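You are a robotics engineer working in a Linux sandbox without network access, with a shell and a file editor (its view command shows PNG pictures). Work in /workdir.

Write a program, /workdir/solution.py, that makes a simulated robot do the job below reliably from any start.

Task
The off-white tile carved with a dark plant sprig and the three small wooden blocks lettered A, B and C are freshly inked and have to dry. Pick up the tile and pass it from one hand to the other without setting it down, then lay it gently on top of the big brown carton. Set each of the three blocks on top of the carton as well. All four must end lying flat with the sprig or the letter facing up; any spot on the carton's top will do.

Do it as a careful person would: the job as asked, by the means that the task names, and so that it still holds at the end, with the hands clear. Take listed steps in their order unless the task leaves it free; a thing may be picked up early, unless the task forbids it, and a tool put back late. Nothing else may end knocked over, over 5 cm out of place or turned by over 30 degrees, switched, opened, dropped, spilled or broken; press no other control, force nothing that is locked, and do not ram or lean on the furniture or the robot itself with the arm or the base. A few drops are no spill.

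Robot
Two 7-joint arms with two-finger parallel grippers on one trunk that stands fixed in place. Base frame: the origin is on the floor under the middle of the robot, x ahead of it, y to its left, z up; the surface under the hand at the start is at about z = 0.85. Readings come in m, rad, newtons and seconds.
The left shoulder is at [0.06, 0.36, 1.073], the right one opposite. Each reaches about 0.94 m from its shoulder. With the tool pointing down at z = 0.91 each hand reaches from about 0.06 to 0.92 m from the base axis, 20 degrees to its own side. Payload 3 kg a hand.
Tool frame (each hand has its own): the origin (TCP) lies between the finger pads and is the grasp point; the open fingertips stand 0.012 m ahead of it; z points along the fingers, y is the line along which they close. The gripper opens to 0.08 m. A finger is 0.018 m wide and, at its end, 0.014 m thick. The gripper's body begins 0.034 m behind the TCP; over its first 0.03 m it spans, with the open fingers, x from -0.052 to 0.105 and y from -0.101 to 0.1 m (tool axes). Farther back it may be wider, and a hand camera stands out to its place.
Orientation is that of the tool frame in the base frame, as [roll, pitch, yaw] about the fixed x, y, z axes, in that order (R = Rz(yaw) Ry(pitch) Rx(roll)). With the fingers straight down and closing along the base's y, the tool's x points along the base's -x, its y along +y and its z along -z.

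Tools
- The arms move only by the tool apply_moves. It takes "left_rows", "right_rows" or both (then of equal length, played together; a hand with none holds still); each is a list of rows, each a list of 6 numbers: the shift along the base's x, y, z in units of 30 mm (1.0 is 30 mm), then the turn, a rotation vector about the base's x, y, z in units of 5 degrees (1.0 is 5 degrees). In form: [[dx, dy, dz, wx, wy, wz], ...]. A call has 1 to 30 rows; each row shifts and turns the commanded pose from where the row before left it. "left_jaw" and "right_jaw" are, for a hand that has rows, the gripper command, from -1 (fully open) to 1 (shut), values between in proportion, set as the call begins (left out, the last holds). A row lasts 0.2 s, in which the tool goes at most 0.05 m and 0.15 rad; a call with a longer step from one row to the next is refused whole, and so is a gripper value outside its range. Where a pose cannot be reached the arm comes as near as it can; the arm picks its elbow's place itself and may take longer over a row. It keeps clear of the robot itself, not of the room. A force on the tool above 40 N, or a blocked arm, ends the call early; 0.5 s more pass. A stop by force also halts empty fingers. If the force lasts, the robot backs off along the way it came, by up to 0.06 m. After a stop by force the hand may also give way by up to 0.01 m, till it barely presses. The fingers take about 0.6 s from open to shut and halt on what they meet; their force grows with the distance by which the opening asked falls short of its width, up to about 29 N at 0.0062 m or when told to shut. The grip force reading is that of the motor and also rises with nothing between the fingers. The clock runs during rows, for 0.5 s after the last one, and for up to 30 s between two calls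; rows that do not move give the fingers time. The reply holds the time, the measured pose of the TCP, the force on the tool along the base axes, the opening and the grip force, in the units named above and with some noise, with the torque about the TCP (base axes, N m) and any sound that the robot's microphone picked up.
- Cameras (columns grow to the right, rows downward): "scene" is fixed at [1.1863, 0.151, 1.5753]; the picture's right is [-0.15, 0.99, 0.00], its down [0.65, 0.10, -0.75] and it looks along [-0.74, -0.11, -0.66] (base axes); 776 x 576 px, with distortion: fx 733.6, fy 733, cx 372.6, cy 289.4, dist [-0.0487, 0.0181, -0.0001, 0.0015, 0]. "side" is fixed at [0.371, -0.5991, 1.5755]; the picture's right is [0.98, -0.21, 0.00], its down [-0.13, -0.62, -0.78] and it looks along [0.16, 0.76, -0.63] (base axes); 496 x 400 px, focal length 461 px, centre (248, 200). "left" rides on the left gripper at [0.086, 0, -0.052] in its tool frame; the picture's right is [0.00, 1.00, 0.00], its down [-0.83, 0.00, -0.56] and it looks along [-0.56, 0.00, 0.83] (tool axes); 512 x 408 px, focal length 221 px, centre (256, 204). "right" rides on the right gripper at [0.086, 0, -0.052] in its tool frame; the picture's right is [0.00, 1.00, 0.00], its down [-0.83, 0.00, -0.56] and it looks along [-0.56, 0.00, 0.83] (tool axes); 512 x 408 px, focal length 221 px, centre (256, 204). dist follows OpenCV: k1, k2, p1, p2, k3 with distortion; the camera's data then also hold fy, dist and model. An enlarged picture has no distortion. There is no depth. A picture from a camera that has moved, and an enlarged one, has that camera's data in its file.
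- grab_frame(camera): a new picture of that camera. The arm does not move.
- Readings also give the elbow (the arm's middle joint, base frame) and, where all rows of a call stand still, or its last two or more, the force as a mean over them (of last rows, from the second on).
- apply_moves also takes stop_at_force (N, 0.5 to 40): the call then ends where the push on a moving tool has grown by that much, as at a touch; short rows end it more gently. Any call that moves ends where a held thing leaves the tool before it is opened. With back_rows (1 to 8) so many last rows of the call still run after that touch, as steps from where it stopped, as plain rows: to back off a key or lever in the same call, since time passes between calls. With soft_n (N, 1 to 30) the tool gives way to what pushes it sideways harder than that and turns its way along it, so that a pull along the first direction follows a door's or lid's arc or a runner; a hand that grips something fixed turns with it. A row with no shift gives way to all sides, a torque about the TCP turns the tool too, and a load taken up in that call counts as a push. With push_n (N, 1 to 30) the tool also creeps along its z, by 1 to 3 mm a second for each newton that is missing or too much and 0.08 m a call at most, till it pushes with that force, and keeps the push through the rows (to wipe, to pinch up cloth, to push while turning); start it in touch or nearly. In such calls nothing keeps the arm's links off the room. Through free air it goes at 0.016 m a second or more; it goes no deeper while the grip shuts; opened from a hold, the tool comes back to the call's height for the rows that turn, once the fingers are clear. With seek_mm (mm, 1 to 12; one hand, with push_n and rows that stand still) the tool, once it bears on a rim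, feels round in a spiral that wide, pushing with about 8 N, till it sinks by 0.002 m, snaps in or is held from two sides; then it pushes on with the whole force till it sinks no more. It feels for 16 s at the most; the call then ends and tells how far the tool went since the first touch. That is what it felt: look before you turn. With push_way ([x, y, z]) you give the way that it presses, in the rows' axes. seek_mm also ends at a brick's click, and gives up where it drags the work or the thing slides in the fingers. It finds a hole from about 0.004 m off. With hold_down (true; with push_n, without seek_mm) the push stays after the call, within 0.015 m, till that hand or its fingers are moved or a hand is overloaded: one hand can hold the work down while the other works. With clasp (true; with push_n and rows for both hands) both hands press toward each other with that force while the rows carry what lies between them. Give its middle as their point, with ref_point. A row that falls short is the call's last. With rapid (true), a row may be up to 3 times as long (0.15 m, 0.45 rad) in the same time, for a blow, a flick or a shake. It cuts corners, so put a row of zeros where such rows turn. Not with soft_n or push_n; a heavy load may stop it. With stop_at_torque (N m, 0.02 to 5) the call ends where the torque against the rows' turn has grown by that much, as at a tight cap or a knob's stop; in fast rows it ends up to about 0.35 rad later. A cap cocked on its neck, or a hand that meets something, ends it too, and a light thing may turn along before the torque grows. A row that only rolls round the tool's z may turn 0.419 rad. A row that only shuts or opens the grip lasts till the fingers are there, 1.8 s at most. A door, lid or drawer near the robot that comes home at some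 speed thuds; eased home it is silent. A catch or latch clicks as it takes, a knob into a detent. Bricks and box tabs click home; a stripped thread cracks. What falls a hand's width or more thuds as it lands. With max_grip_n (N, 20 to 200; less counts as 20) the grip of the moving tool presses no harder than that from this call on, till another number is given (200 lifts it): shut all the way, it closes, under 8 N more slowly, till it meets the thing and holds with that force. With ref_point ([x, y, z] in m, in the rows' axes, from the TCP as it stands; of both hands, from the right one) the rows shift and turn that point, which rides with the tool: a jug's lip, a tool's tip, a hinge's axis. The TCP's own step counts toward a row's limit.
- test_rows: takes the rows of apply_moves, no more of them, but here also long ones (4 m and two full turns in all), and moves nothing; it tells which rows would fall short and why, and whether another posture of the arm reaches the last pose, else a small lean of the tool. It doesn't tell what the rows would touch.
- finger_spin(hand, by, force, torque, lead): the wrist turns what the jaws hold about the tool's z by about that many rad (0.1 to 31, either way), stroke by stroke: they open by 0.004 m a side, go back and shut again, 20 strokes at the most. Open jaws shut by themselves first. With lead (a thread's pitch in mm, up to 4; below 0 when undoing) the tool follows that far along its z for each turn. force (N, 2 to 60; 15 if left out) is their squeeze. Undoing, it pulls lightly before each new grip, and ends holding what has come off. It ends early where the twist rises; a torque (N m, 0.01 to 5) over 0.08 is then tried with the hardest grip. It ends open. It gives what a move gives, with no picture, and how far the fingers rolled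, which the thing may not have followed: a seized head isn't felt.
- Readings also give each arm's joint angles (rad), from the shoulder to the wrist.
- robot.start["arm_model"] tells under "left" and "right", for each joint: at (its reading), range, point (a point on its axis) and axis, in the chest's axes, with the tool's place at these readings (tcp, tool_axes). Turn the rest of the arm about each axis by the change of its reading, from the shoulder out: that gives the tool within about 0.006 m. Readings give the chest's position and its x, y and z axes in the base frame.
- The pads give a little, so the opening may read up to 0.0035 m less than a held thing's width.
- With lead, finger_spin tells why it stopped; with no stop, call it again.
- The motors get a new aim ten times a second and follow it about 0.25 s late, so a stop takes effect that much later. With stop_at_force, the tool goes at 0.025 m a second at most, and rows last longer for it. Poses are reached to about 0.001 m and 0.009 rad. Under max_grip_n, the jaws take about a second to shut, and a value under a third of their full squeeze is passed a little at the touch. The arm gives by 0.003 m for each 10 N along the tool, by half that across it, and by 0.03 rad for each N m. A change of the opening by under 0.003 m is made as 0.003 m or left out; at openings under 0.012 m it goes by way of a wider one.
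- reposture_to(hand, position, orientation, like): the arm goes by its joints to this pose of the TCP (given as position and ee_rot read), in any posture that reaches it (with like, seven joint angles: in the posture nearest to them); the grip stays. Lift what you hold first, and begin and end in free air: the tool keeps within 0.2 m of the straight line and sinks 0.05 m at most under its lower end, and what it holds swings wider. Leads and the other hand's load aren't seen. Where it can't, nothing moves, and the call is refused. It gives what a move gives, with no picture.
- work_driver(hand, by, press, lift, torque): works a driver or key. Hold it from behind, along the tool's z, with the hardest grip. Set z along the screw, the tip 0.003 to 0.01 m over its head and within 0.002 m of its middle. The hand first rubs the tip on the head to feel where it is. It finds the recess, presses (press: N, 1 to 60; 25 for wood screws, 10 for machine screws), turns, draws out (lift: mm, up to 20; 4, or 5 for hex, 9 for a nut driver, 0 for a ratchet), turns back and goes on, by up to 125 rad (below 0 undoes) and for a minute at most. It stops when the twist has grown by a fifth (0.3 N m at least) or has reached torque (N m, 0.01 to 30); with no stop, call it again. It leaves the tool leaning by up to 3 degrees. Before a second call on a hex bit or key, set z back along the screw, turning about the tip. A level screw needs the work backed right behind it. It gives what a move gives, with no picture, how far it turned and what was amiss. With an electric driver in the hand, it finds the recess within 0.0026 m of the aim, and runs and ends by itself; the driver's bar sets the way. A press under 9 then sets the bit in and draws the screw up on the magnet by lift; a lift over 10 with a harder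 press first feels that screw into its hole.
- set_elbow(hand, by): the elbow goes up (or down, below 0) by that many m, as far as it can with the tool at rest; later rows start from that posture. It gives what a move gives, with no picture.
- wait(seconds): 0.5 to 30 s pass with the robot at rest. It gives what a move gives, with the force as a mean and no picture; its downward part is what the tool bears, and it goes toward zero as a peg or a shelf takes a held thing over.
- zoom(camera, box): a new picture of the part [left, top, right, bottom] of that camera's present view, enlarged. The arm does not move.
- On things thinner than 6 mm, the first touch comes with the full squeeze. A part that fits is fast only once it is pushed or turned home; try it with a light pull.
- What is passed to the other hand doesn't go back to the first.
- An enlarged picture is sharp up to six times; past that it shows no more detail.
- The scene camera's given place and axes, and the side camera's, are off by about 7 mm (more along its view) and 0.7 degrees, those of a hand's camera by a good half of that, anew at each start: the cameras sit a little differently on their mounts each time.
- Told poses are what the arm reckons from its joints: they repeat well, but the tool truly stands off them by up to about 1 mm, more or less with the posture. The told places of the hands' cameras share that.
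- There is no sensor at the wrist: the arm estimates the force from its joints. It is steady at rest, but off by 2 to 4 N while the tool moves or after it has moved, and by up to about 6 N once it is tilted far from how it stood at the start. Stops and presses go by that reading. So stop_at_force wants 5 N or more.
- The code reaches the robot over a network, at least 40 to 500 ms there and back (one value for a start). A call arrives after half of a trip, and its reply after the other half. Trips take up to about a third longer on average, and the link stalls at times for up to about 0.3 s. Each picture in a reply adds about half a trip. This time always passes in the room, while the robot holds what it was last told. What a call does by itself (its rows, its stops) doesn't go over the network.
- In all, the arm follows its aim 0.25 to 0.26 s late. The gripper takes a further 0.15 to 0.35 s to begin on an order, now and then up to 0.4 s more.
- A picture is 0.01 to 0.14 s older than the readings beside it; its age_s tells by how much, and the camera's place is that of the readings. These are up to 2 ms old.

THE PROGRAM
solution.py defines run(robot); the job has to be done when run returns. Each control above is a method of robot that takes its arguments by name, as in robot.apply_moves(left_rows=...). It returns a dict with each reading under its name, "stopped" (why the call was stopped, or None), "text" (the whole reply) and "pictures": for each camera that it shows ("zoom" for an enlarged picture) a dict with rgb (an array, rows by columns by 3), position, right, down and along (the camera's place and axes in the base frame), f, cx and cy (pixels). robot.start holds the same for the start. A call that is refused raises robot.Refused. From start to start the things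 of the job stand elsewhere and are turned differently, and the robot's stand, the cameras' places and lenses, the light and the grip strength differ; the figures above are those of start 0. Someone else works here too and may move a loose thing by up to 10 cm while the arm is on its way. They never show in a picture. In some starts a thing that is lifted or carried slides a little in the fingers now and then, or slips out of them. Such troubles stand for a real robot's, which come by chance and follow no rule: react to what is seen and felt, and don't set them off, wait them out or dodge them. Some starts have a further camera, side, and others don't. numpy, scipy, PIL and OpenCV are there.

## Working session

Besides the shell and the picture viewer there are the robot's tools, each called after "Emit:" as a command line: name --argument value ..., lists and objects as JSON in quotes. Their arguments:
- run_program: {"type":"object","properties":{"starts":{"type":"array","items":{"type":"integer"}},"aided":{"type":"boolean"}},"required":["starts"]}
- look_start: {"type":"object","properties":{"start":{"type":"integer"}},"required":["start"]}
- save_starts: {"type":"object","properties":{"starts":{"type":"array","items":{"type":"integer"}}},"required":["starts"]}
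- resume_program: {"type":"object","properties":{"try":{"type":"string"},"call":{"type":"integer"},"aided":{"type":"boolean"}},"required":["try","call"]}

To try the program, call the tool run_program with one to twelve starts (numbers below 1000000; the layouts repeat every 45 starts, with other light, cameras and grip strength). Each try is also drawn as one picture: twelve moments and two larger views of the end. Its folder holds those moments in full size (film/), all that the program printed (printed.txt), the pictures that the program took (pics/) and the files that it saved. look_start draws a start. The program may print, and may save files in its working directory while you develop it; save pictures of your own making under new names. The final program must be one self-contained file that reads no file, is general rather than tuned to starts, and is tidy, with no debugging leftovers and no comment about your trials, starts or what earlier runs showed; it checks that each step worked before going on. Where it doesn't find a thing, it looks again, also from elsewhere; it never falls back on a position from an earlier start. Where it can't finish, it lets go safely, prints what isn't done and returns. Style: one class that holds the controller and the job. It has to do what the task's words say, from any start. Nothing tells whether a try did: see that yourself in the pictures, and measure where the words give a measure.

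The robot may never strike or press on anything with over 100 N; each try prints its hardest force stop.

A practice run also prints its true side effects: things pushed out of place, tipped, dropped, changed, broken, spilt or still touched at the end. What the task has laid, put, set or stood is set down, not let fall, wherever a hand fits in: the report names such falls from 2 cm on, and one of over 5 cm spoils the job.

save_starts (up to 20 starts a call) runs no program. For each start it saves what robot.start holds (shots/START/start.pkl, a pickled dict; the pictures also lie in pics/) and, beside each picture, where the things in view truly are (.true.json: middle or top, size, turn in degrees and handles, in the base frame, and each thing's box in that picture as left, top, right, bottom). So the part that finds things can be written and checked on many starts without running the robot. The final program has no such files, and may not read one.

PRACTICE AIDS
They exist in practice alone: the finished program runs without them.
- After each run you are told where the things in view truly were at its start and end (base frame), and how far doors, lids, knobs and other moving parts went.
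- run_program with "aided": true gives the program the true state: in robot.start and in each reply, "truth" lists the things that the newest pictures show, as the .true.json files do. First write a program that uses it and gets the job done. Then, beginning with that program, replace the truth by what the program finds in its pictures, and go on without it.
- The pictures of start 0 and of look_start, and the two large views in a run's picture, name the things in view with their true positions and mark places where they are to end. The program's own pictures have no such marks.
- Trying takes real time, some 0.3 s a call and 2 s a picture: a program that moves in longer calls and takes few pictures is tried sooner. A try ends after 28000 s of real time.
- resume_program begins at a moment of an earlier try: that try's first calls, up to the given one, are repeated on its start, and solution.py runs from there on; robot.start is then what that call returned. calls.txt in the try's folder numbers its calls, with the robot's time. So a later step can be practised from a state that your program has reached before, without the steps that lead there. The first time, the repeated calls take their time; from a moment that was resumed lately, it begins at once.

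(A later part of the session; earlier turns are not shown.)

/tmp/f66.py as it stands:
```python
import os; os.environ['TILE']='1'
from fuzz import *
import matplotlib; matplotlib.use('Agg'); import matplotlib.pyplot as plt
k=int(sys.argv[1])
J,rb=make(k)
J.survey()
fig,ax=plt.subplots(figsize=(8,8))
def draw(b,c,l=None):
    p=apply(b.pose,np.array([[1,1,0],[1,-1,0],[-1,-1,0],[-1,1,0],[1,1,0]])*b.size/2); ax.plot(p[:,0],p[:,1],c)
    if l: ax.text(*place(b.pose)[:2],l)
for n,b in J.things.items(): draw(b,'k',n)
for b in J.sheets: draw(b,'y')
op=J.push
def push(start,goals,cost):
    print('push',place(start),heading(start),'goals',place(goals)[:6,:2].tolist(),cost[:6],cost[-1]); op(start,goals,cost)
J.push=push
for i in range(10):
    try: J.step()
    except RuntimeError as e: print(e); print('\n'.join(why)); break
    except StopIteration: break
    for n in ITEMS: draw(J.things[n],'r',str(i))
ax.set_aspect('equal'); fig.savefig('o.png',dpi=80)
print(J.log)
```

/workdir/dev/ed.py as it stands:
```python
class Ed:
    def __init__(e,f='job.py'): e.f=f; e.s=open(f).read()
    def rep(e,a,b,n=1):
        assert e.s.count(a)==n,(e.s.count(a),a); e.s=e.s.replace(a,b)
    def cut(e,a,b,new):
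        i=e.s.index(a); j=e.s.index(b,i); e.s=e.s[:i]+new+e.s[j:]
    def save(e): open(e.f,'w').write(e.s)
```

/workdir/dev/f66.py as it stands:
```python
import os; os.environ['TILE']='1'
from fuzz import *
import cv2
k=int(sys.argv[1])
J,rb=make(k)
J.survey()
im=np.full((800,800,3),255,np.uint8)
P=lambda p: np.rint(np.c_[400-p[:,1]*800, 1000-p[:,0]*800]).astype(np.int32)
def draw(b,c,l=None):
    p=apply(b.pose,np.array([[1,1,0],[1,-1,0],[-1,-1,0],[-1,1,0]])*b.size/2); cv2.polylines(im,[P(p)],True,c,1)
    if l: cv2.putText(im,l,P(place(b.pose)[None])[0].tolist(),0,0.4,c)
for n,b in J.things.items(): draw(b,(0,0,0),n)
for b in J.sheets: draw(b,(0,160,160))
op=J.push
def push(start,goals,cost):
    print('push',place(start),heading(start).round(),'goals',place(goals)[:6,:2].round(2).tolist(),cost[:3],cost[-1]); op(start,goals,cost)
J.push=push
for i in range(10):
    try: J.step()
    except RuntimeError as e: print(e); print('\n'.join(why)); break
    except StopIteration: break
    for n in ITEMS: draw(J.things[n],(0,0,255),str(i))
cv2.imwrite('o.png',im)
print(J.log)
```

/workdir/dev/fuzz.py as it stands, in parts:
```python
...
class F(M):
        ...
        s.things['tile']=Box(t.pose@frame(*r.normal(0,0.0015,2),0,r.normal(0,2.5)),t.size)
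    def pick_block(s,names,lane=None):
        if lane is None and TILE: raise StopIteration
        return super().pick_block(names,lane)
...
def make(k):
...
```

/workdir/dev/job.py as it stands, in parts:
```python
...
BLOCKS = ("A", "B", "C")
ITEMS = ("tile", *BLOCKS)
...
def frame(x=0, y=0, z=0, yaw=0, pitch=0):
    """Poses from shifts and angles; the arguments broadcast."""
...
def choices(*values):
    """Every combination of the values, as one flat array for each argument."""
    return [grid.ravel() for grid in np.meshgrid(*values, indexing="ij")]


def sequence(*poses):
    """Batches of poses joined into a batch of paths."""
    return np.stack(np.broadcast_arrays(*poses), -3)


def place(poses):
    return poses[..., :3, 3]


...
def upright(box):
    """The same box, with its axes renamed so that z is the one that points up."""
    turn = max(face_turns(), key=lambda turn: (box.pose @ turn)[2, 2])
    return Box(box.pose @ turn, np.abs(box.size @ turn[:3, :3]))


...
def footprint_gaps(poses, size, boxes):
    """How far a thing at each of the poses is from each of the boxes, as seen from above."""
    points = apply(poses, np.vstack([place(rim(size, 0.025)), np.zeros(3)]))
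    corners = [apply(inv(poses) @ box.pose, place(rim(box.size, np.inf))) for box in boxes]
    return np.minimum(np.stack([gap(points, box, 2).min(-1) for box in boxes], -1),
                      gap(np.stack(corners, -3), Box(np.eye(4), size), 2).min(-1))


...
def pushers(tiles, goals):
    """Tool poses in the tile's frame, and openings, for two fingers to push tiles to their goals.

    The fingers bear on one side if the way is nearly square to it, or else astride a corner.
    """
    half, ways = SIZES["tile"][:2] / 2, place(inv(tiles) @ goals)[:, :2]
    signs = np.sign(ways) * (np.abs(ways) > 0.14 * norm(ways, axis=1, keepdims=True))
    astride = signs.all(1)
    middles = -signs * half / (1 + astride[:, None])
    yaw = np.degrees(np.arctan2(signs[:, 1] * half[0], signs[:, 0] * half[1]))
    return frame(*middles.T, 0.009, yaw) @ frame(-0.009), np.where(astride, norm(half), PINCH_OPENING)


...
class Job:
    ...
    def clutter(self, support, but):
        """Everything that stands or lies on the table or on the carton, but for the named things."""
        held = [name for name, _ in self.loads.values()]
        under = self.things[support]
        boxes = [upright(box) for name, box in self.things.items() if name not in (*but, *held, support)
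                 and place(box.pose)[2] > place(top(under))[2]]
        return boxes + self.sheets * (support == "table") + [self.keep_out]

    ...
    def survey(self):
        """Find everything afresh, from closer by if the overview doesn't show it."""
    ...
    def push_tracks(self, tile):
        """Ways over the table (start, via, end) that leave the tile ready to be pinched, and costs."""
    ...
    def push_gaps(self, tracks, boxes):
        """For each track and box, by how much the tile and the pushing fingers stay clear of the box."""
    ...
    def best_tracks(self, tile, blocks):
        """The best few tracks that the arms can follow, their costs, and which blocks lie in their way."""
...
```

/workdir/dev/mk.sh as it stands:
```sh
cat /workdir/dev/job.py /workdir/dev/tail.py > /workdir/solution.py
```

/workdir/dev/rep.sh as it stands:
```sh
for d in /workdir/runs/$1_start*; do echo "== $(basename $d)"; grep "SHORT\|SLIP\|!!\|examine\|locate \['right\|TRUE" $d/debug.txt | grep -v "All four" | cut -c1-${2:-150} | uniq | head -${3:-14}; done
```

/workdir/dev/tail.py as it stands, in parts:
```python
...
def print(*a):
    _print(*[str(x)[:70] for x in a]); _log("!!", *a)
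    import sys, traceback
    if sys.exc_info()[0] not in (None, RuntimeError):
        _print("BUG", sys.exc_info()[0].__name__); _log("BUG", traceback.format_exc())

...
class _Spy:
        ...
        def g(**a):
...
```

View /workdir/dev/o.png

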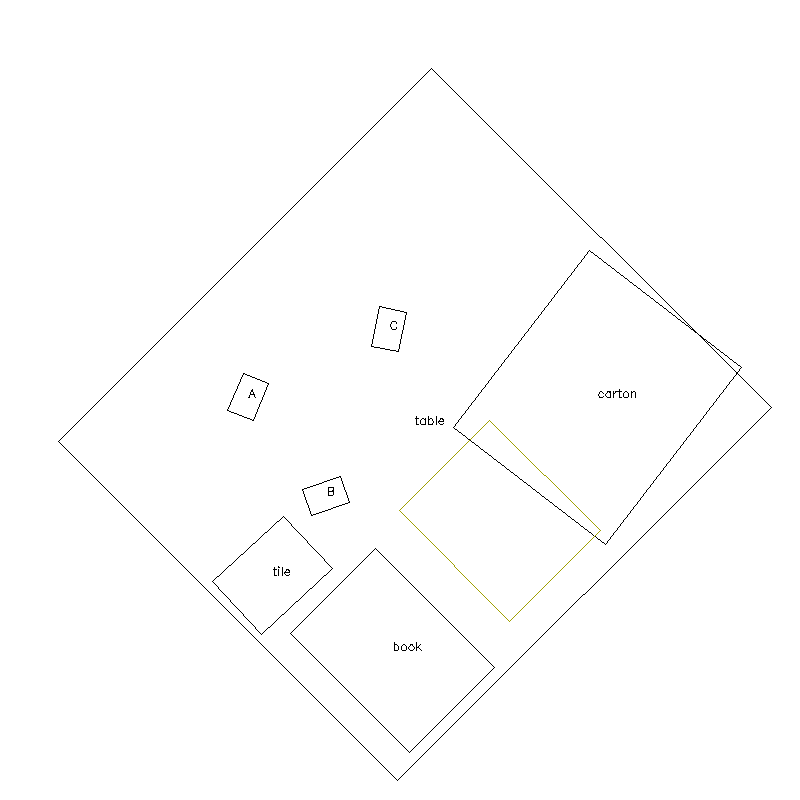

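```bash
cd /workdir/dev; cat > /tmp/e.py <<'E'
from ed import Ed
e=Ed()
e.rep('frame(*middles.T, 0.009, yaw)','frame(*middles.T, 0.0105, yaw)')
e.rep('choices(np.arange(-150, 181, 30), (0, 20), (0, 15, 30, 45))','choices(np.arange(-150, 181, 30), (0, 20, -20), (0, 15, 30, 45))')
e.save()
E
PYTHONPATH=.:$PYTHONPATH python /tmp/e.py; cat > /tmp/g.py <<'E'
import os; os.environ['TILE']='1'
from fuzz import *
J,rb=make(int(sys.argv[1])); J.survey()
tile=upright(J.things['tile']); blocks={n:J.things.pop(n) for n in BLOCKS}
tr,c=J.push_tracks(tile); print(len(tr),np.unique(place(tr[:,2]).round(3),axis=0))
cl=J.clutter('table',ITEMS); g=J.push_gaps(tr,cl); print([(place(b.pose)[:2].round(2),b.size) for b in cl]); print((g>=0).sum(0),(g.min(1)>=0).sum(), np.sort(g.min(1))[-10:])
i=np.argmax(g.min(1)); print(place(tr[i]), footprint_gaps(tile.pose,tile.size,cl))
E
PYTHONPATH=.:$PYTHONPATH python /tmp/g.py 209 | cut -c1-400;  cat f2.txt | wc -l; grep "Trouble\|Not on\|Error" f2.txt
```

```text
1442 [[0.54  0.247 0.856]
 [0.543 0.244 0.856]
 [0.547 0.239 0.856]
 [0.554 0.261 0.856]
 [0.557 0.258 0.856]
 [0.562 0.254 0.856]
 [0.568 0.275 0.856]
 [0.572 0.272 0.856]
 [0.576 0.268 0.856]
 [0.582 0.29  0.856]
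 [0.586 0.286 0.856]
 [0.59  0.282 0.856]
 [0.596 0.304 0.856]
 [0.6   0.3   0.856]]
[(array([ 0.75, -0.25]), array([0.24, 0.28, 0.2 ])), (array([0.44, 0.01]), array([0.15 , 0.21 , 0.018])), (array([ 0.6 , -0.12]), array([0.16 , 0.195, 0.005])), (array([1.18, 0.44]), array([0.66, 0.2 , 2.  ]))]
[1414   36 1204 1442] 0 [-0.008 -0.008 -0.008 -0.008 -0.008 -0.008 -0.008 -0.008 -0.008 -0.008]
[[0.532 0.16  0.856]
 [0.634 0.047 0.856]
 [0.54  0.247 0.856]] [0.231 0.021 0.111 0.51 ]
16
209 cpu 20 P P P P P | Trouble: no way to push the tile to the table's ed x5; Not on the carton as asked: tile, A, B, C x1
```

```bash
cd /workdir/dev; cat > /tmp/e.py <<'E'
from ed import Ed
e=Ed()
e.rep('''        """Ways over the table (start, via, end) that leave the tile ready to be pinched, and costs."""
        table = self.things["table"]
''','''        """Ways over the table (start, via, end) that leave the tile ready to be pinched, and costs.

        The last and dearest ones only bring it to where it has more room.
        """
        table, others = self.things["table"], self.clutter("table", ITEMS)
''')
e.rep('''footprint_gaps(ends, tile.size, self.clutter("table", ITEMS))''','''footprint_gaps(ends, tile.size, others)''')
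e.rep('''        return tracks, worth[end] + 4 * lengths + 2 * (via > 0)
''','''        crowding = np.maximum(0.06 - footprint_gaps(vias[1:], tile.size, others), 0).sum(1)
        return (np.vstack([tracks, sequence(tile.pose, vias[1:], vias[1:])]),
                np.r_[worth[end] + 4 * lengths + 2 * (via > 0), 40 + 200 * crowding])
''')
e.rep('''        for few in np.array_split(np.argsort(cost)[:450], 15):
''','''        order = np.argsort(cost)[:np.isfinite(cost).sum()]
        for few in np.split(order, range(30, len(order), 30)):
''')
e.save()
E
PYTHONPATH=.:$PYTHONPATH python /tmp/e.py; awk 'length>110' job.py; python f66.py 209 2>&1 | grep -v "^left\|^right" | cut -c1-200; cat f2.txt | cut -c1-200
```

```text
push [[0.532 0.16  0.856]
 [0.532 0.16  0.856]
 [0.532 0.16  0.856]
 [0.532 0.16  0.856]] [-137. -137. -137. -137.] goals [[0.5, 0.18], [0.55, 0.13], [0.57, 0.11], [0.59, 0.09]] [49.817 49.825 51.971] inf
push [[0.504 0.175 0.856]
 [0.504 0.175 0.856]
 [0.504 0.175 0.856]
 [0.504 0.175 0.856]
 [0.504 0.175 0.856]] [-134. -134. -134. -134. -134.] goals [[0.53, 0.15], [0.55, 0.13], [0.57, 0.11], [0.68, 0.05], [0.59, 0.09]] [49.469 49.578 52.22 ] inf
push [[0.526 0.156 0.856]
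 [0.526 0.156 0.856]] [-133. -133.] goals [[0.5, 0.18], [0.55, 0.13]] [49.386 49.913] 49.91309402287734
push [[0.501 0.18  0.856]
 [0.501 0.18  0.856]
 [0.501 0.18  0.856]
 [0.501 0.18  0.856]] [-134. -134. -134. -134.] goals [[0.53, 0.15], [0.55, 0.13], [0.57, 0.11], [0.59, 0.09]] [49.421 49.501 52.094] inf
push [[0.527 0.156 0.856]
 [0.527 0.156 0.856]
 [0.527 0.156 0.856]
 [0.527 0.156 0.856]
 [0.527 0.156 0.856]] [-135. -135. -135. -135. -135.] goals [[0.5, 0.18], [0.55, 0.13], [0.57, 0.11], [0.7, 0.03], [0.59, 0.09]] [49.323 49.363 51.878] inf
push [[0.507 0.178 0.856]
 [0.507 0.178 0.856]
 [0.507 0.178 0.856]
 [0.507 0.178 0.856]] [-137. -137. -137. -137.] goals [[0.53, 0.15], [0.55, 0.13], [0.57, 0.11], [0.59, 0.09]] [49.888 49.899 51.997] inf
no way to push the tile to the table's edge
['P', 'l:B', '>t', 'P', 'P32/41', 'P', 'P29/70', 'P', 'P35/35', 'P', 'P35/70', 'P', 'P30/41', 'P', 'P32/72', 'P']
200 cpu 20 P P173/13 r:tile(4) l:tile(-110) lay(-99,37) L in19 ~lR4 r:B >c ~rR2 l:A >c ~lR4 r:C >c | All four lie on the carton. x1
201 cpu 40 P l:A >t P P71/131 P L P72/160 P P195/12 ~lR2 r:tile(-29) l:tile(-95) lay(-68,38) L in20 r:B >c r:A >c l:C >c ~lR4 | All four lie on the carton. x1
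202 cpu 74 P l:A >t P P122/17 r:tile(3) l:tile(-110) lay(-87,39) ~rR2 L in15 ~lR2 r:A >c l:C ~l!4 >c l:B >c ~lR4 | All four lie on the carton. x1
203 cpu 152 P P95/14 r:tile(2) l:tile(-100) lay(-94,30) ~rR2 L in15 ~lR4 r:C >c r:B >c r:A >c | All four lie on the carton. x1
204 cpu 135 P P288/25 r:tile(7) l:tile(-180) lay(-90,39) L in18 l:C >c ~lR4 r:A >c r:B >c | All four lie on the carton. x1
205 cpu 86 P l:B >t P P247/16 r:tile(5) l:tile(-100) lay(-87,39) ~rR2 L in14 r:C >c r:B >c r:A >c ~r2 | All four lie on the carton. x1
206 cpu 130 P l:C >t P P133/19 r:tile(-4) l:tile(-110) lay(-102,41) L in11 ~lR4 r:B >c r:C >c l:A ~l!4 >c ~lR4 | All four lie on the carton. x1
207 cpu 107 P P149/19 r:tile(-22) l:tile(-160) lay(-58,50) L in18 r:B >c r:C >c l:A >t ~lR2 r:A >c | All four lie on the carton. x1
208 cpu 59 P P187/21 ~r2 r:tile(9) l:tile(-130) lay(-78,30) ~rR2 L in14 r:B >c r:C >c r:A >c | All four lie on the carton. x1
209 cpu 20 P P P P P | Trouble: no way to push the tile to the table's ed x5; Not on the carton as asked: tile, A, B, C x1
210 cpu 45 P P107/15 r:tile(6) l:tile(-110) lay(-88,30) L in14 ~lR2 r:B >c r:C >c r:A >c | All four lie on the carton. x1
211 cpu 54 P P106/15 r:tile(-3) l:tile(-110) lay(-82,30) ~rR2 L in17 ~lR2 r:C >c r:A >c r:B >c | All four lie on the carton. x1
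212 cpu 44 P P47/192 P P177/15 r:tile(0) l:tile(-95) lay(-88,30) ~rR2 L in10 ~lR4 r:A >c l:C ~l!4 >c ~lR4 r:B >c ~rR2 | All four lie on the carton. x1
213 cpu 27 P P67/17 r:tile(5) l:tile(-110) lay(-99,39) L in16 ~lR4 r:B >c r:A >c ~rR4 l:C >c | All four lie on the carton. x1
214 cpu 36 P P57/71 P P50/27 r:tile(9) l:tile(-135) lay(-80,30) L in17 l:A >c r:C >c l:B ~l!5 >c ~lR4 | All four lie on the carton. x1
215 cpu 25 P P109/18 r:tile(0) l:tile(-180) lay(-88,41) L in9 l:C ~l!4 >c ~lR4 r:A >c r:B >c ~rR2 | All four lie on the carton. x1
216 cpu 21 P P232/23 r:tile(4) l:tile(-175) lay(-91,41) L in12 r:A >c r:B >c r:C >c | All four lie on the carton. x1
217 cpu 18 P P161/15 r:tile(-13) l:tile(165) lay(-86,39) L in16 r:B >c l:A >c l:C >c | All four lie on the carton. x1
218 cpu 23 P P153/27 r:tile(-3) l:tile(-165) lay(-77,39) L in19 r:A >c l:C >c ~lR4 r:B >c | All four lie on the carton. x1
219 cpu 27 P P167/26 r:tile(-10) l:tile(-140) lay(-86,30) L in16 l:A >c ~lR4 r:C >c r:B >c | All four lie on the carton. x1
220 cpu 37 P P181/19 r:tile(-10) l:tile(-100) lay(-76,30) L in14 ~lR2 r:A >c r:C >c r:B >c | All four lie on the carton. x1
221 cpu 35 P P139/13 r:tile(-21) l:tile(165) lay(-87,39) L in14 r:C >c l:A ~l!4 >c ~lR4 r:B >c | All four lie on the carton. x1
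```

```bash
cd /workdir/dev; cat > /tmp/e.py <<'E'
from ed import Ed
e=Ed()
e.cut('''        crowding = np.maximum(0.06''','''    def push_gaps(''','''        crowding = np.maximum(0.06 - footprint_gaps(vias, tile.size, others), 0).sum(1)
        freer = crowding < crowding[0] - 0.012
        return (np.vstack([tracks, sequence(tile.pose, vias[freer], vias[freer])]),
                np.r_[worth[end] + 4 * lengths + 2 * (via > 0), 40 + 200 * crowding[freer]])

''')
e.save()
E
PYTHONPATH=.:$PYTHONPATH python /tmp/e.py; awk 'length>110' job.py; python f66.py 209 2>&1 | grep -v "^left\|^right\|^ \[" | cut -c1-200
```

```text
no way to push the tile to the table's edge
['P']
```

```bash
cd /workdir/dev; sed -i 's/np.abs(ways) > 0.14 \* norm/np.abs(ways) > 0.22 * norm/' job.py;  python f66.py 209 2>&1 | grep -v "^left\|^right\|^ \[" | cut -c1-200; grep -c . f2.txt; grep "Trouble\|Not on\|Error" f2.txt
```

```text
push [[0.532 0.16  0.856]
push [[0.634 0.089 0.856]
push [[ 0.705 -0.12   1.056]
['P', 'l:B', '>t', 'P', 'P124/193', 'P', 'P174/26', '~r5', 'r:tile(-23)', '~r!4', 'l:tile(175)', 'lay(-63,50)', 'L', 'in18']
26
209 cpu 20 P P P P P | Trouble: no way to push the tile to the table's ed x5; Not on the carton as asked: tile, A, B, C x1
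```

```bash
cd /workdir/dev; pkill -f fuzz.py; python - <<'E'
s=open('fuzz.py').read()
if 'RESORT' not in s:
    s=s.replace("    def pick_block(s,names,lane=None):","""    def best_tracks(s,*a):
        r=super().best_tracks(*a)
        if r[1][0]>=40: s.log.append('RESORT')
        return r
    def pick_block(s,names,lane=None):""")
    open('fuzz.py','w').write(s)
E
sh mk.sh; cp job.py job_v11.py; (TILE=1 python fuzz.py 300 520 > f3.txt 2>&1 &) 
```

```text
(no output)
```

Emit:
run_program --starts '[288,290,293,294,296,298,299,300,301,303,304,305]'

```text
start 288: the program ran to its end; ended at 387 s after 143 calls; force stops 0; side effects: none; picture: runs/036_start288/film.png
truly, at the start (base frame, m): lino block middle [0.345, 0.083, 0.856], turned 120.0 degrees; stock carton middle [0.824, -0.202, 0.95], turned -83.0 degrees; type block middle [0.576, 0.134, 0.862], turned 71.0 degrees; type block middle [0.527, -0.007, 0.862], turned -26.0 degrees; type block middle [0.415, 0.267, 0.862], turned 5.0 degrees; edition book middle [0.4, -0.18, 0.859], turned 0.0 degrees; etching paper middle [0.42, -0.16, 0.85], its own corners [[0.345, -0.255, 0.85], [0.495, -0.255, 0.85], [0.495, -0.065, 0.85], [0.345, -0.065, 0.85]], 100% lying open; etching paper middle [0.61, -0.16, 0.85], its own corners [[0.535, -0.255, 0.85], [0.685, -0.255, 0.85], [0.685, -0.065, 0.85], [0.535, -0.065, 0.85]], 100% lying open
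truly, at the end (base frame, m): lino block middle [0.742, -0.169, 1.056], turned -173.0 degrees; stock carton middle [0.823, -0.201, 0.95], turned -83.0 degrees; type block middle [0.81, -0.28, 1.062], turned 0.0 degrees; type block middle [0.752, -0.285, 1.062], turned -90.0 degrees; type block middle [0.84, -0.153, 1.062], turned -180.0 degrees
truly, parts that move: paper table etching paper drawer slides from 0 (shut) to 381 (open) mm: 0 at the start, 0 to 0 on the way, 0 at the end; paper table blotters drawer slides from 0 (shut) to 381 (open) mm: 0 at the start, 0 to 0 on the way, 0 at the end; paper table white mounts drawer slides from 0 (shut) to 381 (open) mm: 0 at the start, 0 to 0 on the way, 0 at the end; easel ledge slides from 0 (shut) to 400 (open) mm: -0 at the start, -0 to -0 on the way, -0 at the end; paper table cream mounts drawer slides from 0 (shut) to 381 (open) mm: 0 at the start, 0 to 0 on the way, 0 at the end
Trouble: C slipped out of the right hand
C doesn't lie with its print up
All four lie on the carton.

start 290: the program ran to its end; ended at 270 s after 131 calls; force stops 0; side effects: none; picture: runs/036_start290/film.png
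truly, at the start (base frame, m): lino block middle [0.42, 0.119, 0.856], turned -165.0 degrees; stock carton middle [0.794, -0.156, 0.95], turned -170.0 degrees; type block middle [0.446, 0.246, 0.862], turned 70.0 degrees; type block middle [0.523, 0.059, 0.862], turned 160.0 degrees; type block middle [0.72, 0.282, 0.862], turned 86.0 degrees; edition book middle [0.45, -0.18, 0.859], turned 0.0 degrees; etching paper middle [0.47, -0.16, 0.85], its own corners [[0.395, -0.255, 0.85], [0.545, -0.255, 0.85], [0.545, -0.065, 0.85], [0.395, -0.065, 0.85]], 100% lying open; painting middle [0.67, 0.68, 1.015], turned 180.0 degrees
truly, at the end (base frame, m): lino block middle [0.738, -0.104, 1.056], turned -141.0 degrees; stock carton middle [0.794, -0.156, 0.95], turned -170.0 degrees; type block middle [0.816, -0.04, 1.062], turned -90.0 degrees; type block middle [0.76, -0.242, 1.062], turned 90.0 degrees; type block middle [0.795, -0.192, 1.062], turned 91.0 degrees
truly, parts that move: paper table etching paper drawer slides from 0 (shut) to 381 (open) mm: 0 at the start, 0 to 0 on the way, 0 at the end; paper table blotters drawer slides from 0 (shut) to 381 (open) mm: 0 at the start, 0 to 0 on the way, 0 at the end; paper table white mounts drawer slides from 0 (shut) to 381 (open) mm: 0 at the start, 0 to 0 on the way, 0 at the end; paper table cream mounts drawer slides from 0 (shut) to 381 (open) mm: 0 at the start, 0 to 0 on the way, 0 at the end; easel ledge slides from 0 (shut) to 400 (open) mm: -0 at the start, -0 to -0 on the way, -0 at the end
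All four lie on the carton.

start 293: the program ran to its end; ended at 241 s after 113 calls; force stops 0; side effects: none; picture: runs/036_start293/film.png
truly, at the start (base frame, m): lino block middle [0.446, 0.068, 0.856], turned 96.0 degrees; stock carton middle [0.766, -0.166, 0.95], turned 72.0 degrees; type block middle [0.603, 0.173, 0.862], turned -68.0 degrees; type block middle [0.531, 0.251, 0.862], turned 86.0 degrees; type block middle [0.471, 0.227, 0.862], turned 6.0 degrees; painting middle [0.62, 0.68, 1.015], turned 180.0 degrees; easel ledge middle [0.62, 0.66, 0.914], slid to -0.0 (shut 0.0, open 0.4); etching paper middle [0.61, -0.16, 0.85], its own corners [[0.535, -0.255, 0.85], [0.685, -0.255, 0.85], [0.685, -0.065, 0.85], [0.535, -0.065, 0.85]], 100% lying open; edition book middle [0.4, -0.18, 0.859], turned 0.0 degrees; etching paper middle [0.42, -0.16, 0.85], its own corners [[0.345, -0.255, 0.85], [0.495, -0.255, 0.85], [0.495, -0.065, 0.85], [0.345, -0.065, 0.85]], 100% lying open
truly, at the end (base frame, m): lino block middle [0.705, -0.107, 1.056], turned 161.0 degrees; stock carton middle [0.765, -0.167, 0.95], turned 73.0 degrees; type block middle [0.721, -0.23, 1.062], turned -179.0 degrees; type block middle [0.656, -0.198, 1.062], turned -150.0 degrees; type block middle [0.773, -0.219, 1.062], turned 0.0 degrees
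truly, parts that move: easel ledge slides from 0 (shut) to 400 (open) mm: -0 at the start, -0 to -0 on the way, -0 at the end; paper table etching paper drawer slides from 0 (shut) to 381 (open) mm: 0 at the start, 0 to 0 on the way, 0 at the end; paper table blotters drawer slides from 0 (shut) to 381 (open) mm: 0 at the start, 0 to 0 on the way, 0 at the end; paper table white mounts drawer slides from 0 (shut) to 381 (open) mm: 0 at the start, 0 to 0 on the way, 0 at the end; paper table cream mounts drawer slides from 0 (shut) to 381 (open) mm: 0 at the start, 0 to 0 on the way, 0 at the end
All four lie on the carton.

start 294: the program ran to its end; ended at 451 s after 171 calls; force stops 0; side effects: none; picture: runs/036_start294/film.png
truly, at the start (base frame, m): lino block middle [0.471, 0.281, 0.856], turned -2.0 degrees; stock carton middle [0.818, -0.113, 0.95], turned 85.0 degrees; type block middle [0.51, 0.15, 0.862], turned -136.0 degrees; type block middle [0.594, 0.164, 0.862], turned 101.0 degrees; type block middle [0.332, 0.294, 0.862], turned 49.0 degrees; etching paper middle [0.61, -0.11, 0.85], its own corners [[0.535, -0.205, 0.85], [0.685, -0.205, 0.85], [0.685, -0.015, 0.85], [0.535, -0.015, 0.85]], 100% lying open; etching paper middle [0.42, -0.11, 0.85], its own corners [[0.345, -0.205, 0.85], [0.495, -0.205, 0.85], [0.495, -0.015, 0.85], [0.345, -0.015, 0.85]], 100% lying open; edition book middle [0.4, -0.13, 0.859], turned 0.0 degrees
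truly, at the end (base frame, m): lino block middle [0.738, -0.064, 1.056], turned -6.0 degrees; stock carton middle [0.817, -0.113, 0.95], turned 85.0 degrees; type block middle [0.799, -0.188, 1.062], turned -179.0 degrees; type block middle [0.879, -0.093, 1.062], turned 60.0 degrees; type block middle [0.724, -0.182, 1.062], turned -120.0 degrees
truly, parts that move: paper table etching paper drawer slides from 0 (shut) to 381 (open) mm: 0 at the start, 0 to 0 on the way, 0 at the end; paper table blotters drawer slides from 0 (shut) to 381 (open) mm: 0 at the start, 0 to 0 on the way, 0 at the end; easel ledge slides from 0 (shut) to 400 (open) mm: -0 at the start, -0 to -0 on the way, -0 at the end; paper table white mounts drawer slides from 0 (shut) to 381 (open) mm: 0 at the start, 0 to 0 on the way, 0 at the end; paper table cream mounts drawer slides from 0 (shut) to 381 (open) mm: 0 at the start, 0 to 0 on the way, 0 at the end
Trouble: A slipped out of the right hand
Trouble: B slipped out of the left hand
Trouble: B slipped out of the left hand
All four lie on the carton.

start 296: the program ran to its end; ended at 276 s after 135 calls; force stops 0; side effects: none; picture: runs/036_start296/film.png
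truly, at the start (base frame, m): lino block middle [0.347, 0.242, 0.856], turned 158.0 degrees; stock carton middle [0.799, -0.096, 0.95], turned -86.0 degrees; type block middle [0.671, 0.33, 0.862], turned -89.0 degrees; type block middle [0.539, 0.023, 0.862], turned -68.0 degrees; type block middle [0.42, 0.034, 0.862], turned -62.0 degrees; painting middle [0.62, 0.73, 1.015], turned 180.0 degrees; edition book middle [0.4, -0.13, 0.859], turned 0.0 degrees; etching paper middle [0.42, -0.11, 0.85], its own corners [[0.345, -0.205, 0.85], [0.495, -0.205, 0.85], [0.495, -0.015, 0.85], [0.345, -0.015, 0.85]], 100% lying open; etching paper middle [0.61, -0.11, 0.85], its own corners [[0.535, -0.205, 0.85], [0.685, -0.205, 0.85], [0.685, -0.015, 0.85], [0.535, -0.015, 0.85]], 100% lying open; easel ledge middle [0.62, 0.71, 0.914], slid to -0.0 (shut 0.0, open 0.4)
truly, at the end (base frame, m): lino block middle [0.716, -0.059, 1.056], turned -178.0 degrees; stock carton middle [0.799, -0.096, 0.95], turned -86.0 degrees; type block middle [0.81, -0.036, 1.062], turned 90.0 degrees; type block middle [0.792, -0.158, 1.062], turned -90.0 degrees; type block middle [0.733, -0.162, 1.062], turned -90.0 degrees
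truly, parts that move: easel ledge slides from 0 (shut) to 400 (open) mm: -0 at the start, -0 to -0 on the way, -0 at the end; paper table etching paper drawer slides from 0 (shut) to 381 (open) mm: 0 at the start, 0 to 0 on the way, 0 at the end; paper table blotters drawer slides from 0 (shut) to 381 (open) mm: 0 at the start, 0 to 0 on the way, 0 at the end; paper table white mounts drawer slides from 0 (shut) to 381 (open) mm: 0 at the start, 0 to 0 on the way, 0 at the end
tile has moved
Trouble: B slipped out of the right hand
All four lie on the carton.

start 298: the program ran to its end; ended at 293 s after 132 calls; force stops 0; side effects: none; picture: runs/036_start298/film.png
truly, at the start (base frame, m): lino block middle [0.538, 0.113, 0.856], turned -95.0 degrees; stock carton middle [0.87, -0.15, 0.95], turned 90.0 degrees; type block middle [0.678, 0.16, 0.862], turned -67.0 degrees; type block middle [0.667, -0.004, 0.862], turned 92.0 degrees; type block middle [0.6, 0.234, 0.862], turned 64.0 degrees; edition book middle [0.45, -0.18, 0.859], turned 0.0 degrees; etching paper middle [0.47, -0.16, 0.85], its own corners [[0.395, -0.255, 0.85], [0.545, -0.255, 0.85], [0.545, -0.065, 0.85], [0.395, -0.065, 0.85]], 100% lying open; etching paper middle [0.66, -0.16, 0.85], its own corners [[0.585, -0.255, 0.85], [0.735, -0.255, 0.85], [0.735, -0.065, 0.85], [0.585, -0.065, 0.85]], 100% lying open
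truly, at the end (base frame, m): lino block middle [0.793, -0.111, 1.056], turned -1.0 degrees; stock carton middle [0.869, -0.15, 0.95], turned 90.0 degrees; type block middle [0.846, -0.229, 1.062], turned -90.0 degrees; type block middle [0.787, -0.229, 1.062], turned 90.0 degrees; type block middle [0.894, -0.138, 1.062], turned 90.0 degrees
truly, parts that move: paper table etching paper drawer slides from 0 (shut) to 381 (open) mm: 0 at the start, 0 to 0 on the way, 0 at the end; paper table blotters drawer slides from 0 (shut) to 381 (open) mm: 0 at the start, 0 to 0 on the way, 0 at the end; paper table white mounts drawer slides from 0 (shut) to 381 (open) mm: 0 at the start, 0 to 0 on the way, 0 at the end; paper table cream mounts drawer slides from 0 (shut) to 381 (open) mm: 0 at the start, 0 to 0 on the way, 0 at the end; easel ledge slides from 0 (shut) to 400 (open) mm: -0 at the start, -0 to -0 on the way, -0 at the end
tile has moved
Trouble: B slipped out of the right hand
All four lie on the carton.

start 299: the program ran to its end; ended at 249 s after 115 calls; force stops 0; side effects: none; picture: runs/036_start299/film.png
truly, at the start (base frame, m): lino block middle [0.578, 0.167, 0.856], turned 152.0 degrees; stock carton middle [0.757, -0.261, 0.95], turned 45.0 degrees; type block middle [0.744, 0.275, 0.862], turned 93.0 degrees; type block middle [0.699, 0.152, 0.862], turned -61.0 degrees; type block middle [0.757, 0.038, 0.862], turned -88.0 degrees; etching paper middle [0.601, -0.12, 0.85], its own corners [[0.481, -0.134, 0.85], [0.587, -0.24, 0.85], [0.721, -0.106, 0.85], [0.615, 0.0, 0.85]], 100% lying open; edition book middle [0.438, 0.014, 0.859], turned -45.0 degrees; etching paper middle [0.467, 0.014, 0.85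], its own corners [[0.346, 0.0, 0.85], [0.453, -0.106, 0.85], [0.587, 0.029, 0.85], [0.481, 0.135, 0.85]], 100% lying open
truly, at the end (base frame, m): lino block middle [0.746, -0.167, 1.056], turned -135.0 degrees; stock carton middle [0.755, -0.26, 0.95], turned 45.0 degrees; type block middle [0.655, -0.244, 1.062], turned 150.0 degrees; type block middle [0.75, -0.316, 1.062], turned -90.0 degrees; type block middle [0.835, -0.274, 1.062], turned -120.0 degrees
truly, parts that move: paper table etching paper drawer slides from 0 (shut) to 381 (open) mm: 0 at the start, 0 to 0 on the way, 0 at the end; paper table blotters drawer slides from 0 (shut) to 381 (open) mm: 0 at the start, 0 to 0 on the way, 0 at the end; paper table white mounts drawer slides from 0 (shut) to 381 (open) mm: 0 at the start, 0 to 0 on the way, 0 at the end; paper table cream mounts drawer slides from 0 (shut) to 381 (open) mm: 0 at the start, 0 to 0 on the way, 0 at the end
All four lie on the carton.

start 300: the program ran to its end; ended at 384 s after 165 calls; force stops 0; side effects: none; picture: runs/036_start300/film.png
truly, at the start (base frame, m): lino block middle [0.328, 0.136, 0.856], turned -179.0 degrees; stock carton middle [0.834, -0.162, 0.95], turned 80.0 degrees; type block middle [0.457, 0.139, 0.862], turned -81.0 degrees; type block middle [0.433, -0.006, 0.862], turned 45.0 degrees; type block middle [0.513, 0.071, 0.862], turned 51.0 degrees; etching paper middle [0.61, -0.16, 0.85], its own corners [[0.535, -0.255, 0.85], [0.685, -0.255, 0.85], [0.685, -0.065, 0.85], [0.535, -0.065, 0.85]], 100% lying open; edition book middle [0.4, -0.18, 0.859], turned 0.0 degrees; etching paper middle [0.42, -0.16, 0.85], its own corners [[0.345, -0.255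, 0.85], [0.495, -0.255, 0.85], [0.495, -0.065, 0.85], [0.345, -0.065, 0.85]], 100% lying open
truly, at the end (base frame, m): lino block middle [0.762, -0.109, 1.056], turned 168.0 degrees; stock carton middle [0.833, -0.163, 0.95], turned 80.0 degrees; type block middle [0.841, -0.153, 1.062], turned 0.0 degrees; type block middle [0.74, -0.223, 1.062], turned 90.0 degrees; type block middle [0.81, -0.235, 1.062], turned 90.0 degrees
truly, parts that move: paper table etching paper drawer slides from 0 (shut) to 381 (open) mm: 0 at the start, 0 to 0 on the way, 0 at the end; paper table blotters drawer slides from 0 (shut) to 381 (open) mm: 0 at the start, 0 to 0 on the way, 0 at the end; paper table white mounts drawer slides from 0 (shut) to 381 (open) mm: 0 at the start, 0 to 0 on the way, 0 at the end
Trouble: A slipped out of the right hand
Trouble: A slipped out of the right hand
All four lie on the carton.

start 301: the program ran to its end; ended at 296 s after 132 calls; force stops 0; side effects: none; picture: runs/036_start301/film.png
truly, at the start (base frame, m): lino block middle [0.491, 0.03, 0.856], turned 178.0 degrees; stock carton middle [0.817, -0.174, 0.95], turned 78.0 degrees; type block middle [0.579, -0.002, 0.862], turned 19.0 degrees; type block middle [0.511, 0.134, 0.862], turned 45.0 degrees; type block middle [0.408, 0.247, 0.862], turned 133.0 degrees; etching paper middle [0.61, -0.16, 0.85], its own corners [[0.535, -0.255, 0.85], [0.685, -0.255, 0.85], [0.685, -0.065, 0.85], [0.535, -0.065, 0.85]], 100% lying open; edition book middle [0.4, -0.18, 0.859], turned 0.0 degrees; etching paper middle [0.42, -0.16, 0.85], its own corners [[0.345, -0.255, 0.85], [0.495, -0.255, 0.85], [0.495, -0.065, 0.85], [0.345, -0.065,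 0.85]], 100% lying open
truly, at the end (base frame, m): lino block middle [0.765, -0.13, 1.056], turned -179.0 degrees; stock carton middle [0.816, -0.175, 0.95], turned 78.0 degrees; type block middle [0.868, -0.251, 1.062], turned 1.0 degrees; type block middle [0.795, -0.233, 1.062], turned 90.0 degrees; type block middle [0.708, -0.227, 1.062], turned 62.0 degrees
truly, parts that move: paper table etching paper drawer slides from 0 (shut) to 381 (open) mm: 0 at the start, 0 to 0 on the way, 0 at the end; paper table blotters drawer slides from 0 (shut) to 381 (open) mm: 0 at the start, 0 to 0 on the way, 0 at the end; paper table white mounts drawer slides from 0 (shut) to 381 (open) mm: 0 at the start, 0 to 0 on the way, 0 at the end; paper table cream mounts drawer slides from 0 (shut) to 381 (open) mm: 0 at the start, 0 to 0 on the way, 0 at the end
All four lie on the carton.

start 303: the program ran to its end; ended at 243 s after 109 calls; force stops 0; side effects: none; picture: runs/036_start303/film.png
truly, at the start (base frame, m): lino block middle [0.419, -0.005, 0.856], turned -91.0 degrees; stock carton middle [0.818, -0.176, 0.95], turned 158.0 degrees; type block middle [0.589, 0.045, 0.862], turned 107.0 degrees; type block middle [0.5, 0.124, 0.862], turned -172.0 degrees; type block middle [0.678, 0.047, 0.862], turned -107.0 degrees; edition book middle [0.45, -0.18, 0.859], turned 0.0 degrees; etching paper middle [0.47, -0.16, 0.85], its own corners [[0.395, -0.255, 0.85], [0.545, -0.255, 0.85], [0.545, -0.065, 0.85], [0.395, -0.065, 0.85]], 100% lying open; etching paper middle [0.66, -0.16, 0.85], its own corners [[0.585, -0.255, 0.85], [0.735, -0.255, 0.85], [0.735, -0.065, 0.85], [0.585, -0.065, 0.85]], 100% lying open
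truly, at the end (base frame, m): lino block middle [0.804, -0.116, 1.056], turned -7.0 degrees; stock carton middle [0.818, -0.177, 0.95], turned 159.0 degrees; type block middle [0.698, -0.237, 1.062], turned -29.0 degrees; type block middle [0.766, -0.231, 1.062], turned -180.0 degrees; type block middle [0.804, -0.292, 1.062], turned -120.0 degrees
truly, parts that move: paper table etching paper drawer slides from 0 (shut) to 381 (open) mm: 0 at the start, 0 to 0 on the way, 0 at the end; paper table blotters drawer slides from 0 (shut) to 381 (open) mm: 0 at the start, 0 to 0 on the way, 0 at the end; paper table white mounts drawer slides from 0 (shut) to 381 (open) mm: 0 at the start, 0 to 0 on the way, 0 at the end; paper table cream mounts drawer slides from 0 (shut) to 381 (open) mm: 0 at the start, 0 to 0 on the way, 0 at the end
All four lie on the carton.

start 304: the program ran to its end; ended at 289 s after 131 calls; force stops 0; side effects: none; picture: runs/036_start304/film.png
truly, at the start (base frame, m): lino block middle [0.396, 0.07, 0.856], turned -16.0 degrees; stock carton middle [0.797, -0.077, 0.95], turned 87.0 degrees; type block middle [0.447, 0.185, 0.862], turned 119.0 degrees; type block middle [0.58, 0.075, 0.862], turned -140.0 degrees; type block middle [0.513, 0.089, 0.862], turned -9.0 degrees; press felt middle [0.792, 0.182, 0.851], its own corners [[0.666, 0.059, 0.851], [0.905, 0.055, 0.851], [0.912, 0.296, 0.851], [0.673, 0.301, 0.851]], 100% lying open; etching paper middle [0.61, -0.11, 0.85], its own corners [[0.535, -0.205, 0.85], [0.685, -0.205, 0.85], [0.685, -0.015, 0.85], [0.535, -0.015, 0.85]], 100% lying open; edition book middle [0.4, -0.13, 0.859], turned 0.0 degrees
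truly, at the end (base frame, m): lino block middle [0.72, -0.032, 1.056], turned -5.0 degrees; stock carton middle [0.796, -0.078, 0.95], turned 88.0 degrees; type block middle [0.684, -0.145, 1.062], turned 0.0 degrees; type block middle [0.833, -0.12, 1.062], turned -150.0 degrees; type block middle [0.758, -0.145, 1.062], turned -89.0 degrees
truly, parts that move: paper table etching paper drawer slides from 0 (shut) to 381 (open) mm: 0 at the start, 0 to 0 on the way, 0 at the end; paper table blotters drawer slides from 0 (shut) to 381 (open) mm: 0 at the start, 0 to 0 on the way, 0 at the end; paper table white mounts drawer slides from 0 (shut) to 381 (open) mm: 0 at the start, 0 to 0 on the way, 0 at the end; paper table cream mounts drawer slides from 0 (shut) to 381 (open) mm: 0 at the start, 0 to 0 on the way, 0 at the end
Trouble: the right hand was stopped: stopped in row 6 (right hand): th
All four lie on the carton.

start 305: the program ran to its end; ended at 849 s after 303 calls; force stops 0; side effects: none; picture: runs/036_start305/film.png
truly, at the start (base frame, m): lino block middle [0.362, 0.025, 0.856], turned -117.0 degrees; stock carton middle [0.773, -0.172, 0.95], turned 72.0 degrees; type block middle [0.592, 0.252, 0.862], turned 26.0 degrees; type block middle [0.547, 0.113, 0.862], turned -158.0 degrees; type block middle [0.397, 0.244, 0.862], turned -59.0 degrees; etching paper middle [0.61, -0.16, 0.85], its own corners [[0.535, -0.255, 0.85], [0.685, -0.255, 0.85], [0.685, -0.065, 0.85], [0.535, -0.065, 0.85]], 100% lying open; etching paper middle [0.42, -0.16, 0.85], its own corners [[0.345, -0.255, 0.85], [0.495, -0.255, 0.85], [0.495, -0.065, 0.85], [0.345, -0.065, 0.85]], 100% lying open; edition book middle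 [0.4, -0.18, 0.859], turned 0.0 degrees
truly, at the end (base frame, m): lino block middle [0.725, -0.132, 1.056], turned -49.0 degrees; stock carton middle [0.773, -0.173, 0.95], turned 72.0 degrees; type block middle [0.778, -0.226, 1.062], turned -30.0 degrees; type block middle [0.709, -0.25, 1.062], turned -119.0 degrees; type block middle [0.643, -0.213, 1.062], turned 150.0 degrees
truly, parts that move: paper table etching paper drawer slides from 0 (shut) to 381 (open) mm: 0 at the start, 0 to 0 on the way, 0 at the end; paper table blotters drawer slides from 0 (shut) to 381 (open) mm: 0 at the start, 0 to 0 on the way, 0 at the end; paper table white mounts drawer slides from 0 (shut) to 381 (open) mm: 0 at the start, 0 to 0 on the way, 0 at the end; paper table cream mounts drawer slides from 0 (shut) to 381 (open) mm: 0 at the start, 0 to 0 on the way, 0 at the end; easel ledge slides from 0 (shut) to 400 (open) mm: -0 at the start, -0 to -0 on the way, -0 at the end
Trouble: B slipped out of the right hand
B doesn't lie with its print up
B doesn't lie with its print up
Trouble: B slipped out of the left hand
B doesn't lie with its print up
B doesn't lie with its print up
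Trouble: B slipped out of the right hand
B doesn't lie with its print up
Trouble: B slipped out of the left hand
B doesn't lie with its print up
Trouble: B slipped out of the right hand
All four lie on the carton.
```

```bash
cd /workdir/dev; grep "Trouble\|Not on\|Error\|RESORT" f3.txt | head -20; wc -l f3.txt; tail -3 f3.txt; pgrep -fa fuzz.py
```

```text
70 f3.txt
367 cpu 22 P P66/14 r:tile(1) l:tile(-100) lay(-75,30) L in15 | tile done x1
368 cpu 20 P P137/13 r:tile(-2) l:tile(-100) lay(-97,30) ~rR2 L in18 | tile done x1
369 cpu 18 P P96/26 r:tile(-11) l:tile(-155) lay(-92,30) L in15 | tile done x1
```

```bash
cd /workdir/dev; sh rep.sh 036 | head -60; cat mk.sh; wc -l job.py; cmp job.py job_v11.py && echo same
```

```text
== 036_start288
    SLIP 95 right [0.497 0.11  1.127] [ 3.14 -0.27 -2.6 ] stopped in row 15 (r of 30 [ 0.46 -0.4  -0.02 -0.   -0.    0.94]
!! Trouble: C slipped out of the right hand
[263] examine ['C']
!! C doesn't lie with its print up
== 036_start290
== 036_start293
== 036_start294
    SLIP 73 right [0.508 0.148 1.13 ] [-3.14  0.02 -2.36] stopped in row 9 (ri of 26 [0 0 0 0 0 0]
!! Trouble: A slipped out of the right hand
    SLIP 123 left [0.601 0.166 0.947] [-3.14 -0.52 -2.94] stopped in row 5 (le of 5 [0 0 0 0 0 0]
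!! Trouble: B slipped out of the left hand
== 036_start296
!! tile has moved
    SLIP 84 right [0.539 0.024 0.948] [-3.14 -0.   -1.19] stopped in row 5 (ri of 5 [0 0 0 0 0 0]
!! Trouble: B slipped out of the right hand
== 036_start298
!! tile has moved
    SLIP 75 right [ 0.665 -0.005  0.948] [-3.14  0.26 -3.12] stopped in row 5 (ri of 5 [0 0 0 0 0 0]
!! Trouble: B slipped out of the right hand
== 036_start299
[205] examine ['B']
== 036_start300
    SLIP 108 right [0.459 0.14  0.954] [3.14 0.26 0.14] stopped in row 1 (ri of 30 [-0.   -0.    0.76 -0.01  0.    0.01]
!! Trouble: A slipped out of the right hand
    SLIP 130 right [ 0.824 -0.143  1.113] [-3.14 -0.26 -0.04] stopped in row 29 (r of 30 [ 0.64 -0.49 -0.03 -0.    0.    0.84]
!! Trouble: A slipped out of the right hand
[302] examine ['A']
[342] examine ['A']
== 036_start301
== 036_start303
== 036_start304
!! Trouble: the right hand was stopped: stopped in row 6 (right hand): the force on the tool changed by as much as was asked; the commanded pose now l
== 036_start305
    SLIP 90 right [0.588 0.053 1.128] [-3.13 -0.   -1.16] stopped in row 13 (r of 27 [ 0.46 -0.67 -0.03 -0.    0.    0.1 ]
!! Trouble: B slipped out of the right hand
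[250] examine ['B']
!! B doesn't lie with its print up
[371] examine ['B']
!! B doesn't lie with its print up
    SLIP 148 left [0.444 0.02  0.96 ] [-3.14  0.61 -0.  ] stopped in row 5 (le of 5 [0 0 0 0 0 0]
!! Trouble: B slipped out of the left hand
[441] examine ['B']
!! B doesn't lie with its print up
[511] examine ['B']
!! B doesn't lie with its print up
    SLIP 208 right [0.44  0.018 1.029] [ 3.14 -0.01 -2.11] stopped in row 4 (ri of 29 [-0.   -0.    0.76  0.    0.01 -0.  ]
!! Trouble: B slipped out of the right hand
cat /workdir/dev/job.py /workdir/dev/tail.py > /workdir/solution.py
1645 job.py
same
```

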